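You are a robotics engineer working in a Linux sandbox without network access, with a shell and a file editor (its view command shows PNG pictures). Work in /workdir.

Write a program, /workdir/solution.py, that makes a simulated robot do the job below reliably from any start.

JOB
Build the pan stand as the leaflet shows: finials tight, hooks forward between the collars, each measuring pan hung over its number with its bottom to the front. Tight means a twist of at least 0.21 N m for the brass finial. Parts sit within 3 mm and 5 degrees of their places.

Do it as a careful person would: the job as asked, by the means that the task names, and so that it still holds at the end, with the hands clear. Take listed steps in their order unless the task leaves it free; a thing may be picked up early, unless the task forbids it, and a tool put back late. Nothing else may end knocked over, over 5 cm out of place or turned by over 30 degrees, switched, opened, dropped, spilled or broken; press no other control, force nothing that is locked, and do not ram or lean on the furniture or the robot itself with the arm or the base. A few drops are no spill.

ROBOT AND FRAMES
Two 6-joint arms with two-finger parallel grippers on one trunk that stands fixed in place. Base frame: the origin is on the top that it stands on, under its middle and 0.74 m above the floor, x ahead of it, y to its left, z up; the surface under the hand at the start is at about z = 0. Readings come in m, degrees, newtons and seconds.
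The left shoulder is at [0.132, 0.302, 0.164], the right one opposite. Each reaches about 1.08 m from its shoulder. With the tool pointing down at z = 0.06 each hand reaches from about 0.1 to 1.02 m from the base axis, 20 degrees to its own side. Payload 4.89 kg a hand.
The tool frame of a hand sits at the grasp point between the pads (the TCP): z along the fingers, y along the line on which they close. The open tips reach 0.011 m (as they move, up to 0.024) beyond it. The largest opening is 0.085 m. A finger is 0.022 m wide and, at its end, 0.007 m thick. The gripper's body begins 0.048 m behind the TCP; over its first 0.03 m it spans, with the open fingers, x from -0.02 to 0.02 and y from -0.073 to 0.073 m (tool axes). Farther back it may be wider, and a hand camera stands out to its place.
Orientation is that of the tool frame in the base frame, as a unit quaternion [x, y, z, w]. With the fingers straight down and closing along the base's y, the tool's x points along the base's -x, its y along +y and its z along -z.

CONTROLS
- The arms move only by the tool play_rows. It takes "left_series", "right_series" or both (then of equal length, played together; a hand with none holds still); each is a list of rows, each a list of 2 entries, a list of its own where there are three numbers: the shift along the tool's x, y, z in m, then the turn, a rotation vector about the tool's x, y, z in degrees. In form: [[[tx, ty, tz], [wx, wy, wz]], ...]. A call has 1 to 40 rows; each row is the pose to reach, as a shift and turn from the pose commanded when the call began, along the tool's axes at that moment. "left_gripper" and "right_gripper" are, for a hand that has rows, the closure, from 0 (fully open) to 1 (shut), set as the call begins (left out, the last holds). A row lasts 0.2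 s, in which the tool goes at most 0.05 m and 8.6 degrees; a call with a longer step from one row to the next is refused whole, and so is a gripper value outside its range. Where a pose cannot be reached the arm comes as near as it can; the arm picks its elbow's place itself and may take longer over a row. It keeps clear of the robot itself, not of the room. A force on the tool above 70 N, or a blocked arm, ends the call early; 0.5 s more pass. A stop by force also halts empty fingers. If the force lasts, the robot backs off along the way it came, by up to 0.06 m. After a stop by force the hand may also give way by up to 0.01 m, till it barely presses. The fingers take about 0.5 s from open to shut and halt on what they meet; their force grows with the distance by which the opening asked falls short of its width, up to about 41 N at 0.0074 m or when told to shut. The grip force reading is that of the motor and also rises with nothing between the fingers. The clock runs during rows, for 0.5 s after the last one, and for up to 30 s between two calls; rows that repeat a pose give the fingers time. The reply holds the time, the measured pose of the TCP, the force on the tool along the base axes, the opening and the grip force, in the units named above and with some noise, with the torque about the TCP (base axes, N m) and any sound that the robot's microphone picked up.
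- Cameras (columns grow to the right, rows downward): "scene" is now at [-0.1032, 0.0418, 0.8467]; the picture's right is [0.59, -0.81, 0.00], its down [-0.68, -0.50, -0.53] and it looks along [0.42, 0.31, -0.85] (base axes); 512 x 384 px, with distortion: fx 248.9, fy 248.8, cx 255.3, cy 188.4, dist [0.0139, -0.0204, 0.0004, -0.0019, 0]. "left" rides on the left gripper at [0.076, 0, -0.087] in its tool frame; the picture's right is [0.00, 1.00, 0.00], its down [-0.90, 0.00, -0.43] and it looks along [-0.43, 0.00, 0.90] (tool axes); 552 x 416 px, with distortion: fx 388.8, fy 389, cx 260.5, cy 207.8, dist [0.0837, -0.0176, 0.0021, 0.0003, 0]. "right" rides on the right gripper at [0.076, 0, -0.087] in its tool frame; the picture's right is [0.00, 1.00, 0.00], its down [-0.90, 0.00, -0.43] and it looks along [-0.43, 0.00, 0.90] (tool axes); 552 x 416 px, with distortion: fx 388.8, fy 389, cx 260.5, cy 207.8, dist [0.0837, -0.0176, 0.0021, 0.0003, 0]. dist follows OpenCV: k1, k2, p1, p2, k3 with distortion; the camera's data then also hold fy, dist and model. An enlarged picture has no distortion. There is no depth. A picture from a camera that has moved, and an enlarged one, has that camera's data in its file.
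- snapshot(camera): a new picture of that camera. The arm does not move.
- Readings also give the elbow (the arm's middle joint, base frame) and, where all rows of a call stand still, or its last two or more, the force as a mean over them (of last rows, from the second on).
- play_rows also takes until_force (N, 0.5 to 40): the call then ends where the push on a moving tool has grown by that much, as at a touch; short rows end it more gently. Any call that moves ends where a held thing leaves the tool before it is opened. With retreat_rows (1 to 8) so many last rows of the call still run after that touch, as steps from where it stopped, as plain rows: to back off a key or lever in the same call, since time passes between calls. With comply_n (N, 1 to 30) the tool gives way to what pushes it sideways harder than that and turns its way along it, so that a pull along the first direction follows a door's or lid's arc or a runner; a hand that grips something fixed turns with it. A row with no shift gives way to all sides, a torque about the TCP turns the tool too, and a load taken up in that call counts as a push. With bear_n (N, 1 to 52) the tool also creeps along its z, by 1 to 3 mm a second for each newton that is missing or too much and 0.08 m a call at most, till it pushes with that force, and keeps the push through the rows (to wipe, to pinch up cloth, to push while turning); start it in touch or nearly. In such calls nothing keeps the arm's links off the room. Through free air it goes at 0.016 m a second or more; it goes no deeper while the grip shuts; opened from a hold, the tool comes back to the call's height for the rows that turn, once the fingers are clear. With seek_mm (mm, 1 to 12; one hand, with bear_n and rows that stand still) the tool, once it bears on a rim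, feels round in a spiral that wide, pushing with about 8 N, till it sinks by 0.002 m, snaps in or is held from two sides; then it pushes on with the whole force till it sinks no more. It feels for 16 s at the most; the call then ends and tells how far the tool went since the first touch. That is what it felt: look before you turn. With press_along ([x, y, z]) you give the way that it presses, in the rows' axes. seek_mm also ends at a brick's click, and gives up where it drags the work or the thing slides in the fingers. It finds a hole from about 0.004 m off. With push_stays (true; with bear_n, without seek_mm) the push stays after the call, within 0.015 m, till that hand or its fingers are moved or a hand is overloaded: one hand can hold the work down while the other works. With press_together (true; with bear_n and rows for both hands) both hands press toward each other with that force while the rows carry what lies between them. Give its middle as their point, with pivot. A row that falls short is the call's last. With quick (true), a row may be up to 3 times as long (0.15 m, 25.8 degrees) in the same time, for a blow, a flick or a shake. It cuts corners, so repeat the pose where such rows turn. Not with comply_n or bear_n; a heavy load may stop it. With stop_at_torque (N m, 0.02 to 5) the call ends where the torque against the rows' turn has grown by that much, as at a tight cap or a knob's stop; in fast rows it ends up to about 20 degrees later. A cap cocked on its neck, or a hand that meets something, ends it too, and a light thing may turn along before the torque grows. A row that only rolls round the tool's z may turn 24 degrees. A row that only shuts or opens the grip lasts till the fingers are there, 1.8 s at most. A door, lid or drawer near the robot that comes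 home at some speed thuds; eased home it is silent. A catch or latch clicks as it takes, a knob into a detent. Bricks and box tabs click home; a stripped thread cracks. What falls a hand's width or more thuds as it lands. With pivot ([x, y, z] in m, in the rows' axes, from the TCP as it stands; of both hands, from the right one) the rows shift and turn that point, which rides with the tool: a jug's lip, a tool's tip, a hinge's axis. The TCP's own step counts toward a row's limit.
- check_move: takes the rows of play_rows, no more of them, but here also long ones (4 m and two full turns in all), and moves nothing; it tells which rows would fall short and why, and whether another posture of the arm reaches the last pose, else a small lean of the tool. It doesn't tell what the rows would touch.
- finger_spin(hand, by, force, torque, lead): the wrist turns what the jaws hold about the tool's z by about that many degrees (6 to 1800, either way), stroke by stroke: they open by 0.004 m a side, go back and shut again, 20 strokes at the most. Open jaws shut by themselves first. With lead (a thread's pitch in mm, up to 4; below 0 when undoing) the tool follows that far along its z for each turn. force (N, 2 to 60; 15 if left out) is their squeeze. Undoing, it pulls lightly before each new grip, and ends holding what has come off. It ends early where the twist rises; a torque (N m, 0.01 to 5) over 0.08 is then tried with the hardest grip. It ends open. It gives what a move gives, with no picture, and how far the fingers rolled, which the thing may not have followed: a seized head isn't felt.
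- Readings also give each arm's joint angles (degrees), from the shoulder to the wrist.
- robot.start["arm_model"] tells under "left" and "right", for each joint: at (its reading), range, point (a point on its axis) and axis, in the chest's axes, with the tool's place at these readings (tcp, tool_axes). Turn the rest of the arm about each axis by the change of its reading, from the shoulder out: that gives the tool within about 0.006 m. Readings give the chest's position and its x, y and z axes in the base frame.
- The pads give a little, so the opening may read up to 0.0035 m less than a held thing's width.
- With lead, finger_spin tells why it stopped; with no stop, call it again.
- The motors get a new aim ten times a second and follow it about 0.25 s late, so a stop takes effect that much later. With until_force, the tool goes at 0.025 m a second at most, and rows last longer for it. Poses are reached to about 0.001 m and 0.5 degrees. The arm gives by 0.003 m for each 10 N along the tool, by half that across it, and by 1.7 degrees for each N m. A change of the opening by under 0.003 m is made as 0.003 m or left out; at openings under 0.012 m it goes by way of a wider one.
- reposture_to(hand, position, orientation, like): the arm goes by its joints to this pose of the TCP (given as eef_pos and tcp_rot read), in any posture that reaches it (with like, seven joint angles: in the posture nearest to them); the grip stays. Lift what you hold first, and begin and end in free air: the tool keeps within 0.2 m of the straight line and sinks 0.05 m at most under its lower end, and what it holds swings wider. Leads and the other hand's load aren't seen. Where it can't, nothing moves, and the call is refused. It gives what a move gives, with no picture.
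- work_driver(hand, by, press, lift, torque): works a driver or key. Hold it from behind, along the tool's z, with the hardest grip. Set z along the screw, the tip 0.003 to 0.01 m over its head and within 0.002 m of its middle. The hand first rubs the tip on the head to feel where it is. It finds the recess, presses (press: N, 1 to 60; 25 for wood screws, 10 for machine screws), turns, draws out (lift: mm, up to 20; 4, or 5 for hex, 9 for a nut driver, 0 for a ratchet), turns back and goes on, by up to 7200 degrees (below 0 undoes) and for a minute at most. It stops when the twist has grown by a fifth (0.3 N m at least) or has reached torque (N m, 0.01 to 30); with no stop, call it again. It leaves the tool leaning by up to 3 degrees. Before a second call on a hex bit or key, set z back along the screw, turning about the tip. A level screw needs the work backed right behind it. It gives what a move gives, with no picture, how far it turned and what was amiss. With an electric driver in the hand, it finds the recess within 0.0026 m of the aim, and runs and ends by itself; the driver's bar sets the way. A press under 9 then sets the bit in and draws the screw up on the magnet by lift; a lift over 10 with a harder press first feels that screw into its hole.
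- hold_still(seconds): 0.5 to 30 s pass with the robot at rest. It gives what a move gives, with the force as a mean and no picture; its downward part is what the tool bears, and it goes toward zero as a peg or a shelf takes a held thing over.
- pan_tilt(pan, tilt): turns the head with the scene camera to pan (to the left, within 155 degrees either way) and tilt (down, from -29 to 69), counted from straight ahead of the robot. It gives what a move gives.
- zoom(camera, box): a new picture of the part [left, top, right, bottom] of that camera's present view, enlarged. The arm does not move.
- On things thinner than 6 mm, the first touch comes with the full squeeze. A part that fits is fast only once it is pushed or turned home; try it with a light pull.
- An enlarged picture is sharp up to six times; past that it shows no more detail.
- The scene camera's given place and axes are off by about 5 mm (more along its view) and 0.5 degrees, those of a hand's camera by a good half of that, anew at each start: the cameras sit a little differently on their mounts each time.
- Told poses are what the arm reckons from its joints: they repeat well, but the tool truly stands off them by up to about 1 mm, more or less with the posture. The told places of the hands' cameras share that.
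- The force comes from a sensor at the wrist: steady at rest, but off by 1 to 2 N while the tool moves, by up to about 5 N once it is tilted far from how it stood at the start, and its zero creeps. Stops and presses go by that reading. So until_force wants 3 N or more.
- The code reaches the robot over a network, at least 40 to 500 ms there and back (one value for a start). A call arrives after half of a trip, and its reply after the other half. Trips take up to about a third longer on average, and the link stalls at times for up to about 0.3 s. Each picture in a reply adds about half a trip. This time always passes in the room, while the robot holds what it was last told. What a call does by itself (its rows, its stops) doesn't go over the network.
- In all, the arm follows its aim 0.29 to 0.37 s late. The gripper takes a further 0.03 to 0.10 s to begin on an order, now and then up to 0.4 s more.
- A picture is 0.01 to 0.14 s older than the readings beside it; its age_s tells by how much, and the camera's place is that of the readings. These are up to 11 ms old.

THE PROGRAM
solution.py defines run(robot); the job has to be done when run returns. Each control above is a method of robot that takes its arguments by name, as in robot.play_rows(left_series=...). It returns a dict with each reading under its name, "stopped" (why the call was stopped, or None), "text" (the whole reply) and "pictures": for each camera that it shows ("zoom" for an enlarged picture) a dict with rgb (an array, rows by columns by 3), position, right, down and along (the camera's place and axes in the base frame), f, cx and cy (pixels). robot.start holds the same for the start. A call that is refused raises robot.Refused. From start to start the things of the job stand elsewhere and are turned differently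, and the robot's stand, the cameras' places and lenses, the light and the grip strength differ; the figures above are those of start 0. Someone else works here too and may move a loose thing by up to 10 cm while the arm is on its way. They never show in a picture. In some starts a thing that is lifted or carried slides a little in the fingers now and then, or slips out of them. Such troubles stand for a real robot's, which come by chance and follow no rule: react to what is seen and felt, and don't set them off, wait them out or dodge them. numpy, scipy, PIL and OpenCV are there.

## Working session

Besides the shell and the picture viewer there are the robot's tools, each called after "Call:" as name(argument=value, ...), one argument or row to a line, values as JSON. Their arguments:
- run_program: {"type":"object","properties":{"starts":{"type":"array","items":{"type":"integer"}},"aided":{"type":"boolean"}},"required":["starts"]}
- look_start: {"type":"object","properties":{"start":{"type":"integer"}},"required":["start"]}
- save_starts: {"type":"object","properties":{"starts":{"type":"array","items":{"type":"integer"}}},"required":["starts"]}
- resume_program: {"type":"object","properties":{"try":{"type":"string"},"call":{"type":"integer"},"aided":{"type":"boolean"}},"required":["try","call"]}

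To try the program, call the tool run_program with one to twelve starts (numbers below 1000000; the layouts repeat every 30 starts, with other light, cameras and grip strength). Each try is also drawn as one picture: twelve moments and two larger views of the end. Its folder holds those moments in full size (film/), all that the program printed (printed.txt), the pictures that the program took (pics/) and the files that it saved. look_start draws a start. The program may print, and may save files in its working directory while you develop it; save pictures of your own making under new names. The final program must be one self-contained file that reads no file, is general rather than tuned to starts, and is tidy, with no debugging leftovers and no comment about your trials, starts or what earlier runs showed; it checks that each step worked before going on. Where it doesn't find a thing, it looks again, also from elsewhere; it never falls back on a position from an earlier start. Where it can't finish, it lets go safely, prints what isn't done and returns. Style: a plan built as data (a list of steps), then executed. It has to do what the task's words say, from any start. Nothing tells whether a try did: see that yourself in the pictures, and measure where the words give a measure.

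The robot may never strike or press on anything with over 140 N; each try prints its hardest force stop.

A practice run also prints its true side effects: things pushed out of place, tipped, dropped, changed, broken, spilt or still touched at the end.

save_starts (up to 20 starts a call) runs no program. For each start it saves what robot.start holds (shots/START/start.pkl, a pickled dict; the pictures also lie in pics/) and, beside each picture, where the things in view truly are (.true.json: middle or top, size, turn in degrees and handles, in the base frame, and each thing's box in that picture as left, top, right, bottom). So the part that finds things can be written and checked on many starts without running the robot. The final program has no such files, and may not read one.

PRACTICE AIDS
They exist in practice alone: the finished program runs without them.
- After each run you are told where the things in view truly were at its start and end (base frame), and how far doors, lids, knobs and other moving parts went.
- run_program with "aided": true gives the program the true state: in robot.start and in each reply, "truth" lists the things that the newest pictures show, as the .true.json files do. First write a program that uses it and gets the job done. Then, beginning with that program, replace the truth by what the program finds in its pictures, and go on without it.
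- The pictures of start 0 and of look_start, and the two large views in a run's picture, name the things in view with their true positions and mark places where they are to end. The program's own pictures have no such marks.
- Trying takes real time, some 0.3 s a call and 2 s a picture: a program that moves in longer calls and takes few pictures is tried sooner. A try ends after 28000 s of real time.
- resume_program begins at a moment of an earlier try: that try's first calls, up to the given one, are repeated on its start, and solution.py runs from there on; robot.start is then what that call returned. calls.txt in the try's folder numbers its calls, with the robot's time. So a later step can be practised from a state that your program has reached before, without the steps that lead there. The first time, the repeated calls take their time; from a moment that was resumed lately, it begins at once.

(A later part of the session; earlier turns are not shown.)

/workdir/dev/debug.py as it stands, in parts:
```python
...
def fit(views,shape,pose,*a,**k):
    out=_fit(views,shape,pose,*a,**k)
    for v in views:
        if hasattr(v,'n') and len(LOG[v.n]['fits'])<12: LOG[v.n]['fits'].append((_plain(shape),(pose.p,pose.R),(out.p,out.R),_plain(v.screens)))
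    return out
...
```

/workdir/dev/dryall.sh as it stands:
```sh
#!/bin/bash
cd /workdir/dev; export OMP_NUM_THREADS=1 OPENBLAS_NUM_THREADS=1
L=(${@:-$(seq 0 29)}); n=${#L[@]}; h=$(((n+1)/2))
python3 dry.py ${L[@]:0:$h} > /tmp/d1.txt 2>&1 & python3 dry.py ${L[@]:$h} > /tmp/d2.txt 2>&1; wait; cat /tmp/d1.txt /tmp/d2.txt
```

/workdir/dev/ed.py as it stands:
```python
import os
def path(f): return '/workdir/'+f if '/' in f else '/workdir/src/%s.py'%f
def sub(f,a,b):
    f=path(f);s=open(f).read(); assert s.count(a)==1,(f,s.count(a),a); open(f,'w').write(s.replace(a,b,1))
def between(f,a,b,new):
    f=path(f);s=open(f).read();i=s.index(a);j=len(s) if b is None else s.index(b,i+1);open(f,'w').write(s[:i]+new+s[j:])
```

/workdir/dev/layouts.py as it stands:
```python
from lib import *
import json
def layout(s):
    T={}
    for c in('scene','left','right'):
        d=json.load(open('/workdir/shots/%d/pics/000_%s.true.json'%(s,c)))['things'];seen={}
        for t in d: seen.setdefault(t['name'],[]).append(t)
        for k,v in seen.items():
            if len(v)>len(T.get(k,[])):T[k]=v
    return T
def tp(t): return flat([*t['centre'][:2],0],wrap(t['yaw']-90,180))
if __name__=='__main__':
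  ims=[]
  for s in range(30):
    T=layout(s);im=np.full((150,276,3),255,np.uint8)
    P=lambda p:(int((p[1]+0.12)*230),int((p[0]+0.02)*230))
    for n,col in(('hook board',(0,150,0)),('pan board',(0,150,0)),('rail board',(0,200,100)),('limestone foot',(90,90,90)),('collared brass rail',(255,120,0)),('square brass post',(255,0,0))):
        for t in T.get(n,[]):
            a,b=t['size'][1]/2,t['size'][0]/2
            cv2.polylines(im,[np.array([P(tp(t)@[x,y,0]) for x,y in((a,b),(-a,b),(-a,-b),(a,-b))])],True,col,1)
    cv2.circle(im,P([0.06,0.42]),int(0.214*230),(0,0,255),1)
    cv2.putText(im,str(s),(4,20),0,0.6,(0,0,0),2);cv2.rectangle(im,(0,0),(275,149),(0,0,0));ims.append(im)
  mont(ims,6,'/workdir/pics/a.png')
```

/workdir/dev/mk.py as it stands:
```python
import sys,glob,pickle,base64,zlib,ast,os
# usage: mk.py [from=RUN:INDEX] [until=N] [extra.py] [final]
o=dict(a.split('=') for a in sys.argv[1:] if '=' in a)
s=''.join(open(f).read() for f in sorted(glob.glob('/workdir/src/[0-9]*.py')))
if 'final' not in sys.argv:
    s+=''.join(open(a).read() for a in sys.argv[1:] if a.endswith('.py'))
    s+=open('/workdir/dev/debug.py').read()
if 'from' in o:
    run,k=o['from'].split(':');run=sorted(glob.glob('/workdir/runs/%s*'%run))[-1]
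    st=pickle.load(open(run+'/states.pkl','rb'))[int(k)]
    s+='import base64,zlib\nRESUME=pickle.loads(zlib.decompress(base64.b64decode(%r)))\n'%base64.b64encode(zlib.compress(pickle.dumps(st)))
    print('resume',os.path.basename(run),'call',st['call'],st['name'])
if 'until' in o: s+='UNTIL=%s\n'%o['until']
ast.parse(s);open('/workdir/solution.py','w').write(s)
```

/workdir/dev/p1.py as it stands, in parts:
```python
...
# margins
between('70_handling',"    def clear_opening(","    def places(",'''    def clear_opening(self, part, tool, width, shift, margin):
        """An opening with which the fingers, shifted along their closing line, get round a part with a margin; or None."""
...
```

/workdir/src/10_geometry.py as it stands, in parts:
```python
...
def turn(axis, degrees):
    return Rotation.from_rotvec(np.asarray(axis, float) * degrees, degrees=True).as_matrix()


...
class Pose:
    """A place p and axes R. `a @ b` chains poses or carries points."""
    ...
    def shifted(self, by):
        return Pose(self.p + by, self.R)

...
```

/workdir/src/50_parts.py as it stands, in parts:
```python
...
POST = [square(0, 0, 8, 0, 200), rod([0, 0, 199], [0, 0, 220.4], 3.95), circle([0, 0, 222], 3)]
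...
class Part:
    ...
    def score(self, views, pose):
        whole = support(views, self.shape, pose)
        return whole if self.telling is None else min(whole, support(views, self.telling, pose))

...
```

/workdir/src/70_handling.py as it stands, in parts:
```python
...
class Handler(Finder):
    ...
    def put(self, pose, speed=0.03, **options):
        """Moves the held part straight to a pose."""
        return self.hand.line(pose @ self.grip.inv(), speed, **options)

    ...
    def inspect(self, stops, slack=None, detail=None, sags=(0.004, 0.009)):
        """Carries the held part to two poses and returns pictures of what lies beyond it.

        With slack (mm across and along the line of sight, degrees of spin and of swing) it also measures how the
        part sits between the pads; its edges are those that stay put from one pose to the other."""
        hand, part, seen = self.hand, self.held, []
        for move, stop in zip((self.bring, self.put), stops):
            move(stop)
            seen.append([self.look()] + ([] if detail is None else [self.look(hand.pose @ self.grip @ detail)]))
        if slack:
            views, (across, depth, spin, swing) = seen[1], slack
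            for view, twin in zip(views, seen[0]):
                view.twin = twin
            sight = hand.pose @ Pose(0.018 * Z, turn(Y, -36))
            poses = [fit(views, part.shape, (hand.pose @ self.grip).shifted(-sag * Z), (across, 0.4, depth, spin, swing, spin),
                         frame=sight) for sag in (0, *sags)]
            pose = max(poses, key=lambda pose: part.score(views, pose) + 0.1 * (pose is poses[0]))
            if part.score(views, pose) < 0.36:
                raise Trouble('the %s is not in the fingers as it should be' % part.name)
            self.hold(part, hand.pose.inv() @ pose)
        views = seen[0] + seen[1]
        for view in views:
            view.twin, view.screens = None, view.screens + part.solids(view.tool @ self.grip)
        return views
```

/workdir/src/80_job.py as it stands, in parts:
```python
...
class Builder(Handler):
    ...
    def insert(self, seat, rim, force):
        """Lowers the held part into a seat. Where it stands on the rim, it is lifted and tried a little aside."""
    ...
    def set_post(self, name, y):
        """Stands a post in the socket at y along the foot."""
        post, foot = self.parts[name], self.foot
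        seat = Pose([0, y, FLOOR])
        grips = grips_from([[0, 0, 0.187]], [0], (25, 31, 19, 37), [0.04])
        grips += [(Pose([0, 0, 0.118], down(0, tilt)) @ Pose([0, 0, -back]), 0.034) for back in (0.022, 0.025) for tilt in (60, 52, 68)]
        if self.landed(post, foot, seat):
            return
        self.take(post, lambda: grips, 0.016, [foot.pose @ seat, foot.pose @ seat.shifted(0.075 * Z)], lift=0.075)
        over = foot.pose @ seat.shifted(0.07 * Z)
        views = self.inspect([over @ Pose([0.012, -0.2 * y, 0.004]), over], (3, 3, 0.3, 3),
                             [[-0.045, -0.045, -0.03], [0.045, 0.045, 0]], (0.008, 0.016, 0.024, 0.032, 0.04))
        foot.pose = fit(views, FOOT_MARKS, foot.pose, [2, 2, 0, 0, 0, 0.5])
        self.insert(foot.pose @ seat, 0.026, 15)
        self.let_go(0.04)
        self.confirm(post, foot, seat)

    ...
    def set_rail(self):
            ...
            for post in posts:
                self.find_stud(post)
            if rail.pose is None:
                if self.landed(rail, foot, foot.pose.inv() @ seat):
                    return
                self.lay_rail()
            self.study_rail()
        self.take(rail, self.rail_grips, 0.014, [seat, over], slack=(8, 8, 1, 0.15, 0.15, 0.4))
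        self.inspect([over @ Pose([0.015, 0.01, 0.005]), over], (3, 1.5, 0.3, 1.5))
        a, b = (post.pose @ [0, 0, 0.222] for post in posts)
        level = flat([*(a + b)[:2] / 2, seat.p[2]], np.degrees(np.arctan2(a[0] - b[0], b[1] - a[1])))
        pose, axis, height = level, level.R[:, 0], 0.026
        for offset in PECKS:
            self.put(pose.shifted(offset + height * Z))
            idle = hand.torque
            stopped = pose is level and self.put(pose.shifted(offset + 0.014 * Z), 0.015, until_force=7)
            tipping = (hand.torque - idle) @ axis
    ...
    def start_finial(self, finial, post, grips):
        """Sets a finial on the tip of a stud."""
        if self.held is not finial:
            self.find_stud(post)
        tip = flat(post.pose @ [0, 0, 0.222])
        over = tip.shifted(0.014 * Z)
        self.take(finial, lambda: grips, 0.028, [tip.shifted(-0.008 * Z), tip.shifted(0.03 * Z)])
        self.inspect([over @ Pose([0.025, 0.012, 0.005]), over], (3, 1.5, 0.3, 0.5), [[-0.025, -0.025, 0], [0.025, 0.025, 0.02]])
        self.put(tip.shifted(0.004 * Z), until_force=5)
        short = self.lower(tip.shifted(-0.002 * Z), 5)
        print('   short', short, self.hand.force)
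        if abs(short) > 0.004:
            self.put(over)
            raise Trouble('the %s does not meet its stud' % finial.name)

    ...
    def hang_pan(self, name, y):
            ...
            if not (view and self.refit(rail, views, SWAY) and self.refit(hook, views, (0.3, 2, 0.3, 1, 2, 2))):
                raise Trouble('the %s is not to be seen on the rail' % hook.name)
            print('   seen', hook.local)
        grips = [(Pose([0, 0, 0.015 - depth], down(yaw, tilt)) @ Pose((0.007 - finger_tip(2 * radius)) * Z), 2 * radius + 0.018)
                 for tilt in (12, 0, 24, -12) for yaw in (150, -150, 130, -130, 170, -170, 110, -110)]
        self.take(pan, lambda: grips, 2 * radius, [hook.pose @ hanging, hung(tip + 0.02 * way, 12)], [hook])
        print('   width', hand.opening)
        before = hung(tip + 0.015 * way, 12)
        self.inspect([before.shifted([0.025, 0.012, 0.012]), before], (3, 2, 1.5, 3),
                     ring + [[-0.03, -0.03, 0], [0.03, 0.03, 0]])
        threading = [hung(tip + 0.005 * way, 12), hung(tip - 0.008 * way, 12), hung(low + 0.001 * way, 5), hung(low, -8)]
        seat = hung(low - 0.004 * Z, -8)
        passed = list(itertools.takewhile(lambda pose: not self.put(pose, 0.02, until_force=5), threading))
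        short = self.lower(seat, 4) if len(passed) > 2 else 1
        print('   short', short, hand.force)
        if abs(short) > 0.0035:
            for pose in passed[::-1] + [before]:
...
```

```bash
cd /workdir/dev; cat > p2.py <<'E'
from ed import *
between('70_handling',"            views, (across, depth, spin, swing) = seen[1], slack","            if part.score(views, pose) < 0.36:",'''            views, held = seen[1], hand.pose @ self.grip
            for view, twin in zip(views, seen[0]):
                view.twin = twin
            starts = [held.shifted(-sag * Z) for sag in (0, *sags)]
            if part.shape is POST and hand.opening < 0.012:
                # It has slid down and dangles by its stud.
                turns = itertools.product((0, -6, 6), (0, -8, 8), (-10, 10, -30, 30))
                starts = [Pose(hand.pose @ [-0.012, 0, 0.027], held.R @ turn(by, 1)) @ Pose(-0.215 * Z) for by in turns]
                slack = (3, 1, 4, 5, 5, 6)
            poses = [fit(views, part.shape, start, slack, frame=hand.pose @ Pose(0.018 * Z, turn(Y, -36))) for start in starts]
            pose = max(poses, key=lambda pose: part.score(views, pose) + 0.1 * (pose is poses[0]))
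''')
sub('70_handling',"""        With slack (mm across and along the line of sight, degrees of spin and of swing) it also measures how the
        part sits between the pads; its edges are those that stay put from one pose to the other.""","""        With slack (as for fit, with z along the line of sight and y along the closing line) it also measures how
        the part sits between the pads; its edges are those that stay put from one pose to the other.""")
sub('80_job',"over], (3, 3, 0.3, 3),","over], (3, 0.4, 3, 0.3, 3, 0.3),")
sub('80_job',"over], (3, 1.5, 0.3, 1.5))","over], (3, 0.4, 1.5, 0.3, 1.5, 0.3))")
sub('80_job',"over], (3, 1.5, 0.3, 0.5), [[","over], (3, 0.4, 1.5, 0.3, 0.5, 0.3),\n                     [[")
sub('80_job',"before], (3, 2, 1.5, 3),","before], (3, 0.4, 2, 1.5, 3, 1.5),")
sub('80_job',"        self.insert(foot.pose @ seat, 0.026, 15)","        self.put(over)\n        self.insert(foot.pose @ seat, 0.026, 15)")
E
python3 p2.py; sleep 100; cat /tmp/dry.txt; cat /tmp/d1.txt /tmp/d2.txt
```

```text
0 25s rows 3493 worst 13 hook 4 move [75. -3.] 0 takes 16 [] board [0.005 3.   ] edge {'post': 180, 'rail': 105, 'fini': 84, 'hook': 85, 'm': 117} high {'post': np.int64(161), 'rail': np.int64(37), 'fini': np.int64(65), 'hook': np.int64(148), 'm': np.int64(204)}
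1 52s rows 3726 worst 8 hook 1 move [60.  0.] 8 takes 15 ['Lrail', 'Lfinial 2'] board [0. 0.] edge {'rail': 103, 'post': 203, 'fini': 48, 'hook': 61, 'm': 123} high {'rail': np.int64(37), 'post': np.int64(154), 'fini': np.int64(69), 'hook': np.int64(151), 'm': np.int64(202)}
2 51s rows 3532 worst 10 hook 1 move [60.  3.] 9 takes 15 ['Lfinial 2'] board [0. 0.] edge {'post': 211, 'rail': 114, 'fini': 81, 'hook': 57, 'm': 111} high {'post': np.int64(155), 'rail': np.int64(37), 'fini': np.int64(67), 'hook': np.int64(153), 'm': np.int64(207)}
3 30s rows 3843 worst 12 hook 3 move [75.  0.] 3 takes 17 ['Lrail', 'Lfinial 2'] board [0.02 0.  ] edge {'rail': 120, 'post': 207, 'fini': 81, 'hook': 39, 'm': 109} high {'rail': np.int64(37), 'post': np.int64(154), 'fini': np.int64(65), 'hook': np.int64(146), 'm': np.int64(199)}
4 46s rows 3758 worst 13 hook 1 move [ 60. -24.] -2 takes 16 ['Lrail', 'Lfinial 2'] board [0. 0.] edge {'rail': 129, 'post': 189, 'fini': 76, 'hook': 94, 'm': 124} high {'rail': np.int64(37), 'post': np.int64(156), 'fini': np.int64(65), 'hook': np.int64(146), 'm': np.int64(205)}
/workdir/src/70_handling.py:250: UserWarning: Gimbal lock detected. Setting third angle to zero since it is not possible to uniquely determine all angles.
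  hint = self.move(part, *plan) if plan else self.fetch(part)
5 36s rows 3733 worst 12 finial 1 move [75. -6.] 2 takes 15 ['Lrail', 'Lfinial 2'] board [0. 0.] edge {'rail': 120, 'post': 190, 'fini': 80, 'hook': 91, 'm': 111} high {'rail': np.int64(51), 'post': np.int64(159), 'fini': np.int64(64), 'hook': np.int64(148), 'm': np.int64(208)}
6 35s rows 3683 worst 10 hook 1 move [60. -9.] 6 takes 15 ['Lrail', 'Lfinial 2'] board [0. 0.] edge {'rail': 116, 'post': 209, 'fini': 78, 'hook': 63, 'm': 123} high {'rail': np.int64(37), 'post': np.int64(154), 'fini': np.int64(67), 'hook': np.int64(152), 'm': np.int64(199)}
15 33s rows 3606 worst 12 finial 1 move [75.  6.] 8 takes 16 ['Lfinial 2'] board [0. 0.] edge {'post': 209, 'rail': 122, 'fini': 64, 'hook': 53, 'm': 120} high {'post': np.int64(157), 'rail': np.int64(37), 'fini': np.int64(69), 'hook': np.int64(150), 'm': np.int64(199)}
16 75s rows 3542 worst 12 finial 2 move [60. -3.] 9 takes 16 ['Lfinial 2'] board [0. 0.] edge {'post': 210, 'rail': 77, 'fini': 50, 'hook': 66, 'm': 124} high {'post': np.int64(156), 'rail': np.int64(40), 'fini': np.int64(67), 'hook': np.int64(205), 'm': np.int64(200)} views 5
17 31s rows 3511 worst 12 hook 4 move [68. 33.] 7 takes 15 ['Lfinial 2'] board [0. 0.] edge {'post': 207, 'rail': 57, 'fini': 79, 'hook': 64, 'm': 125} high {'post': np.int64(159), 'rail': np.int64(44), 'fini': np.int64(67), 'hook': np.int64(152), 'm': np.int64(199)}
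18 62s rows 3550 worst 13 hook 4 move [45. -6.] 14 takes 15 ['Lfinial 2'] board [0. 0.] edge {'post': 227, 'rail': 126, 'fini': 88, 'hook': 93, 'm': 151} high {'post': np.int64(154), 'rail': np.int64(40), 'fini': np.int64(64), 'hook': np.int64(152), 'm': np.int64(201)}
19 36s rows 3511 worst 12 hook 4 move [75.  3.] -1 takes 16 ['Lfinial 2'] board [0. 0.] edge {'post': 180, 'rail': 86, 'fini': 79, 'hook': 79, 'm': 112} high {'post': np.int64(157), 'rail': np.int64(37), 'fini': np.int64(65), 'hook': np.int64(147), 'm': np.int64(201)}
20 53s rows 4050 worst 10 80 ml pan move [90. 12.] -5 takes 16 ['Lrail', 'Lfinial 2', 'L80 ml pan'] board [0.025 3.   ] edge {'rail': 103, 'post': 183, 'fini': 58, 'hook': 74, 'm': 99} high {'rail': np.int64(37), 'post': np.int64(162), 'fini': np.int64(63), 'hook': np.int64(184), 'm': np.int64(198)}
```

```bash
cd /workdir/dev; pkill -f dry.py; cat dry.py
```

```text
"""Runs the plan without vision or physics on a layout, to test the motion planning."""
from layouts import *
import io,contextlib,lib
G=vars(lib)
def truth(s):
    T=layout(s);hb=tp(T['hook board'][0]) if 'hook board' in T else flat(np.mean([t['centre'] for t in T['square brass post']],0)*[1,1,0]+[0.1,0,0])
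    foot=tp(T['limestone foot'][0]) if 'limestone foot' in T else flat(hb.p+[-0.1,0.34,0])
    r=T['collared brass rail'][0];rail=tp(r).shifted(r['centre'][2]*Z)
    if s in(5,17,23,28): rail=rail@Pose(R=turn(Y,-90))
    rb=tp(T['rail board'][0]) if 'rail board' in T else (rail.levelled() if rail.p[2]>0.02 else flat(foot.p+[0.19,0,0]))
    pb=tp(T['pan board'][0]) if 'pan board' in T else flat([hb.p[0]-0.008,foot.p[1]+0.335,0])
    P={'foot':foot,'hook board':hb,'rail':rail,'rail board':rb,'pan board':pb}
    for k,t in enumerate(sorted(T['brass finial'],key=lambda t:t['centre'][1]),1): P['finial %d'%k]=flat([*t['centre'][:2],0.012])
    for n,(x,y) in zip(PANS,((-0.045,-0.05),(0.113,0.05),(-0.045,0.05),(0.113,-0.05))): P[n]=pb@flat([x,y,0.012+PANS[n][1]/1000],180)
    return P
class Dummy:
    def __init__(s,tool): s.tool=tool;s.screens=[];s.pose=tool@CAMERA;s.twin=None
class Dry:
    Refused=RuntimeError
    def __init__(s,start): s.start=start;s.r={k:v for k,v in start.items() if k.startswith(('left','right'))};s.r.update(text='',stopped=None);s.rows=0;s.worst=(1,'');s.step='';s.width=0.028
    def set(s,hand,P):
        q=hand.kin.solve(P);a=np.zeros(7);n=hand.name
        if q is None: s.worst=(-1,s.step+' unreachable');q=hand.q
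        a[JOINTS]=q;s.r.update({n+'_eef_pos':P.p,n+'_tcp_rot':Rotation.from_matrix(P.R).as_quat(),n+'_joint angles':a});return q
    def play_rows(s,**k):
        hand=s.b.hand if s.b.hand.name+'_series' in k else s.b.other;rows,g=k[hand.name+'_series'],k.get(hand.name+'_gripper')
        qs=[s.set(hand,hand.aim@Pose(p,turn(w,1))) for p,w in rows];s.rows+=len(qs)+3
        if s.b.held and hand.load is not None:
            ps=[p@s.b.grip@s.b.held.middle for p in hand.kin.poses(qs)];k=s.b.held.name[:4].replace('ml','').strip('0123456789 ') or 'pan'
            s.edge[k]=min(s.edge.get(k,1),s.b.wall+0.81-max(p[0] for p in ps))
            for p in ps: s.high.setdefault(k,[]).append(p[2]>0.12)
        if np.abs(np.diff([hand.q]+qs,axis=0)).max()>30: s.worst=(-2,s.step+' jump')
        c=hand.kin.clearance(qs[::2],s.b.obstacles())
        if c.min()<s.worst[0] and hand is s.b.hand:
            import traceback
            s.worst=(c.min(),s.step+('' if c.min()>0.007 else ' '+'/'.join(f.name for f in traceback.extract_stack()[-5:-2])+' '+blame(s.b,hand.kin.poses(qs[::2][c.argmin()])[0],0.05)))
        if g is not None: s.r[hand.name+'_opening']=s.width if g==1 else (1-g)*FULL_OPENING
        return dict(s.r)
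    def finger_spin(s,**k): s.set(s.b.hand,s.b.hand.pose.shifted(-0.006*Z));return dict(s.r,stopped='twist',text='twist')
def patch(P,robot):
    G['fit']=lambda views,shape,guess,*a,**k:guess
    G['support']=lambda views,shape,pose:0.9 if shape is not HOLES or abs(pose.R[:,2]@robot.b.rail.pose.R[:,2])>0.7 else 0.1
    Bench.look=lambda b,at=None:Dummy(b.hand.pose)
    def spot(b,part,*a,**k):
        if part.pose is None: part.pose=P[part.name]
        return True
    Bench.spot=spot;Handler.gone=lambda b,part:False;robot.edge={};robot.high={}
    def wall(b):
        robot.b=b;b.wall=P['hook board'].p[0]-0.612;b.fixtures.append(block([-900,-2000,0],[b.wall*1000,2000,2000]))
    Bench.find_wall=wall
    def lower(b,pose,force=8): b.put(pose);return 0.0
    Handler.lower=lower
    def locate(b,part,hint=None):
        part.rest(None,robot.last[part.name]);robot.log.append(('locate',0))
    Finder.locate=locate;robot.last={}
    if not hasattr(Handler,'_let_go'): Handler._let_go=Handler.let_go;Handler._plan_move=Handler.plan_move
    def let_go(b,*a,**k):
        part=b.held;Handler._let_go(b,*a,**k)
        if part: robot.last[part.name]=part.pose
    Handler.let_go=let_go
    def plan_move(b,part,ready):
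        r=Handler._plan_move(b,part,ready)
        if r: robot.width=r[2];robot.moves.append(b.hand.name[0].upper()+part.name+(WHY[0] if os.environ.get('W') else ''))
        return r
    Handler.plan_move=plan_move;robot.moves=[]
    if not hasattr(Handler,'_reach'): Handler._reach=Handler.reach
    def reach(b,part,*a,**k):
        robot.width=0.066 if 'board' in part.name else {'foot':.028,'post':.016,'rail':.014,'fini':.028,'hook':.019}.get(part.name[:4]) or PANS[part.name][0]/500
        c=Handler._reach(b,part,*a,**k);robot.log.append((part.name,round(angle(b.hand.pose.R[:,2],-Z))));return c
    Handler.reach=reach
_choose=Handler.choose;WHY=['']
def choose(b,part,grips,goals=(),but=(),pose=None):
    c=_choose(b,part,grips,goals,but,pose)
    if c is None and VERBOSE and pose is None:
        def room(g,o): return min([b.room(part.pose@g,o,[part]),b.room(backed(part.pose@g,HOVER),o)]+[b.room(x@g,o,[part,*but]) for x in goals])
        g,o=max(grips,key=lambda go:room(*go))
        WHY[0]='%s at %s wall %.3f tool %s: '%(part.name,part.pose.p,b.wall,(part.pose@g).R[:,2])+' | '.join([blame(b,part.pose@g,o,[part]),blame(b,backed(part.pose@g,HOVER),o)]+[blame(b,x@g,o,[part,*but]) for x in goals])+(' foot %s'%b.foot.pose.p[:2])
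    return c
Handler.choose=choose;VERBOSE=os.environ.get('V')
def dry(s,hook=None):
    P=truth(s);robot=Dry(pickle.load(open('/workdir/shots/%d/start.pkl'%s,'rb')));robot.log=[];patch(P,robot);fails=[]
    def execute(b,plan):
        robot.b=b
        for name,need,step,*a in plan:
            robot.step=name;t=time.time()
            try:
                if hook: hook(b,name,P)
                step(*a)
                if name[:4]=='look' and len(b.before)<6: fails.append('views %d'%len(b.before))
            except Trouble as e:
                fails.append('%s: %s'%(name,e) if not VERBOSE else '' if fails and 'pan' in name and 'hook' in ''.join(fails) else '\n    %s: %s'%(name,WHY[0] if 'no room' in str(e) or 'no place' in str(e) else e))
                if b.held: b.held.pose=Pose([5,5,5]);b.held=b.grip=b.hand.load=None
                if not name.startswith(('hook','fin')) and 'pan' not in name: break
            if time.time()-t>25: fails.append('%s slow %.0f'%(name,time.time()-t))
    G['execute']=execute
    with contextlib.redirect_stdout(io.StringIO()): G['run'](robot)
    return robot,fails,P
if __name__=='__main__':
    for s in map(int,sys.argv[1:]):
        t=time.time();r,fails,P=dry(s);b=r.b
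        print(s,'%.0fs rows %d'%(time.time()-t,r.rows),'worst %.0f %s'%(r.worst[0]*1000,r.worst[1]),'move',np.round((b.foot.pose.p-P['foot'].p)[:2]*1000),'%.0f'%b.foot.pose.yaw,'takes',len(r.log),r.moves,'board',np.round(b.parts['rail board'].pose.gap(P['rail board']),3),'edge',{k:round(v*1000) for k,v in r.edge.items()},'high',{k:sum(v) for k,v in r.high.items()},*fails,flush=True)
```

```bash
cd /workdir/dev; V=1 W=1 python3 dry.py 2 15 2>&1 | cut -c1-500
```

```text
2 40s rows 3542 worst 10 hook 1 move [60.  3.] 9 takes 15 ['Lfinial 2finial 2 at [0.481 0.235 0.012] wall -0.226 tool [ 0.  0. -1.]: finial 1 -36, post 1 -19 | finial 1 13 |  |  foot [0.341 0.527]'] board [0. 0.] edge {'post': 211, 'rail': 114, 'fini': 81, 'hook': 57, 'm': 111} high {'post': np.int64(159), 'rail': np.int64(37), 'fini': np.int64(67), 'hook': np.int64(153), 'm': np.int64(207)}
15 40s rows 3616 worst 12 finial 1 move [75.  6.] 8 takes 16 ['Lfinial 2finial 2 at [0.464 0.227 0.012] wall -0.229 tool [ 0.  0. -1.]: finial 1 -45, post 1 -25 | finial 1 10 |  |  foot [0.342 0.528]'] board [0. 0.] edge {'post': 209, 'rail': 122, 'fini': 64, 'hook': 53, 'm': 120} high {'post': np.int64(161), 'rail': np.int64(37), 'fini': np.int64(69), 'hook': np.int64(150), 'm': np.int64(199)}
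```

```bash
cd /workdir/dev; grep -l "move left finial" ../runs/039*/notes.txt ../runs/038*/notes.txt; mv ../src ../src_new; cp -r src_bak6 ../src; V=1 W=1 python3 dry.py 2 15 2>&1 | cut -c1-300; rm -r ../src; mv ../src_new ../src
```

```text
../runs/039_start150/notes.txt
../runs/039_start151/notes.txt
../runs/039_start152/notes.txt
../runs/039_start153/notes.txt
../runs/039_start154/notes.txt
../runs/039_start155/notes.txt
../runs/039_start156/notes.txt
../runs/039_start161/notes.txt
../runs/038_start150/notes.txt
../runs/038_start152/notes.txt
2 34s rows 3520 worst 10 finial 2 move [60.  3.] 9 takes 15 ['Lfinial 2finial 2 at [0.481 0.235 0.012] wall -0.226 tool [ 0.  0. -1.]: finial 1 -36, post 1 -19 | finial 1 13 |  |  foot [0.341 0.527]'] board [0. 0.] edge {'post': 211, 'rail': 114, 'fini': 81, 'hook': 57, 'm': 111} high {'post': np.in
15 31s rows 3539 worst 10 finial 2 move [75.  6.] 8 takes 15 ['Lfinial 2finial 2 at [0.464 0.227 0.012] wall -0.229 tool [ 0.  0. -1.]: finial 1 -45, post 1 -25 | finial 1 10 |  |  foot [0.342 0.528]'] board [0. 0.] edge {'post': 209, 'rail': 122, 'fini': 64, 'hook': 53, 'm': 120} high {'post': np.i
```

```bash
cd /workdir/dev; ls ../src ../src_new 2>&1 | head -14; grep -c "dangles" ../src/70_handling.py; python3 mk.py && (nohup ./dryall.sh > /tmp/dry.txt 2>&1 &) ; echo ok
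```

```text
ls: cannot access '../src_new': No such file or directory
../src:
10_geometry.py
15_shapes.py
20_kinematics.py
30_motion.py
40_vision.py
50_parts.py
60_bench.py
65_finding.py
70_handling.py
80_job.py
1
ok
```

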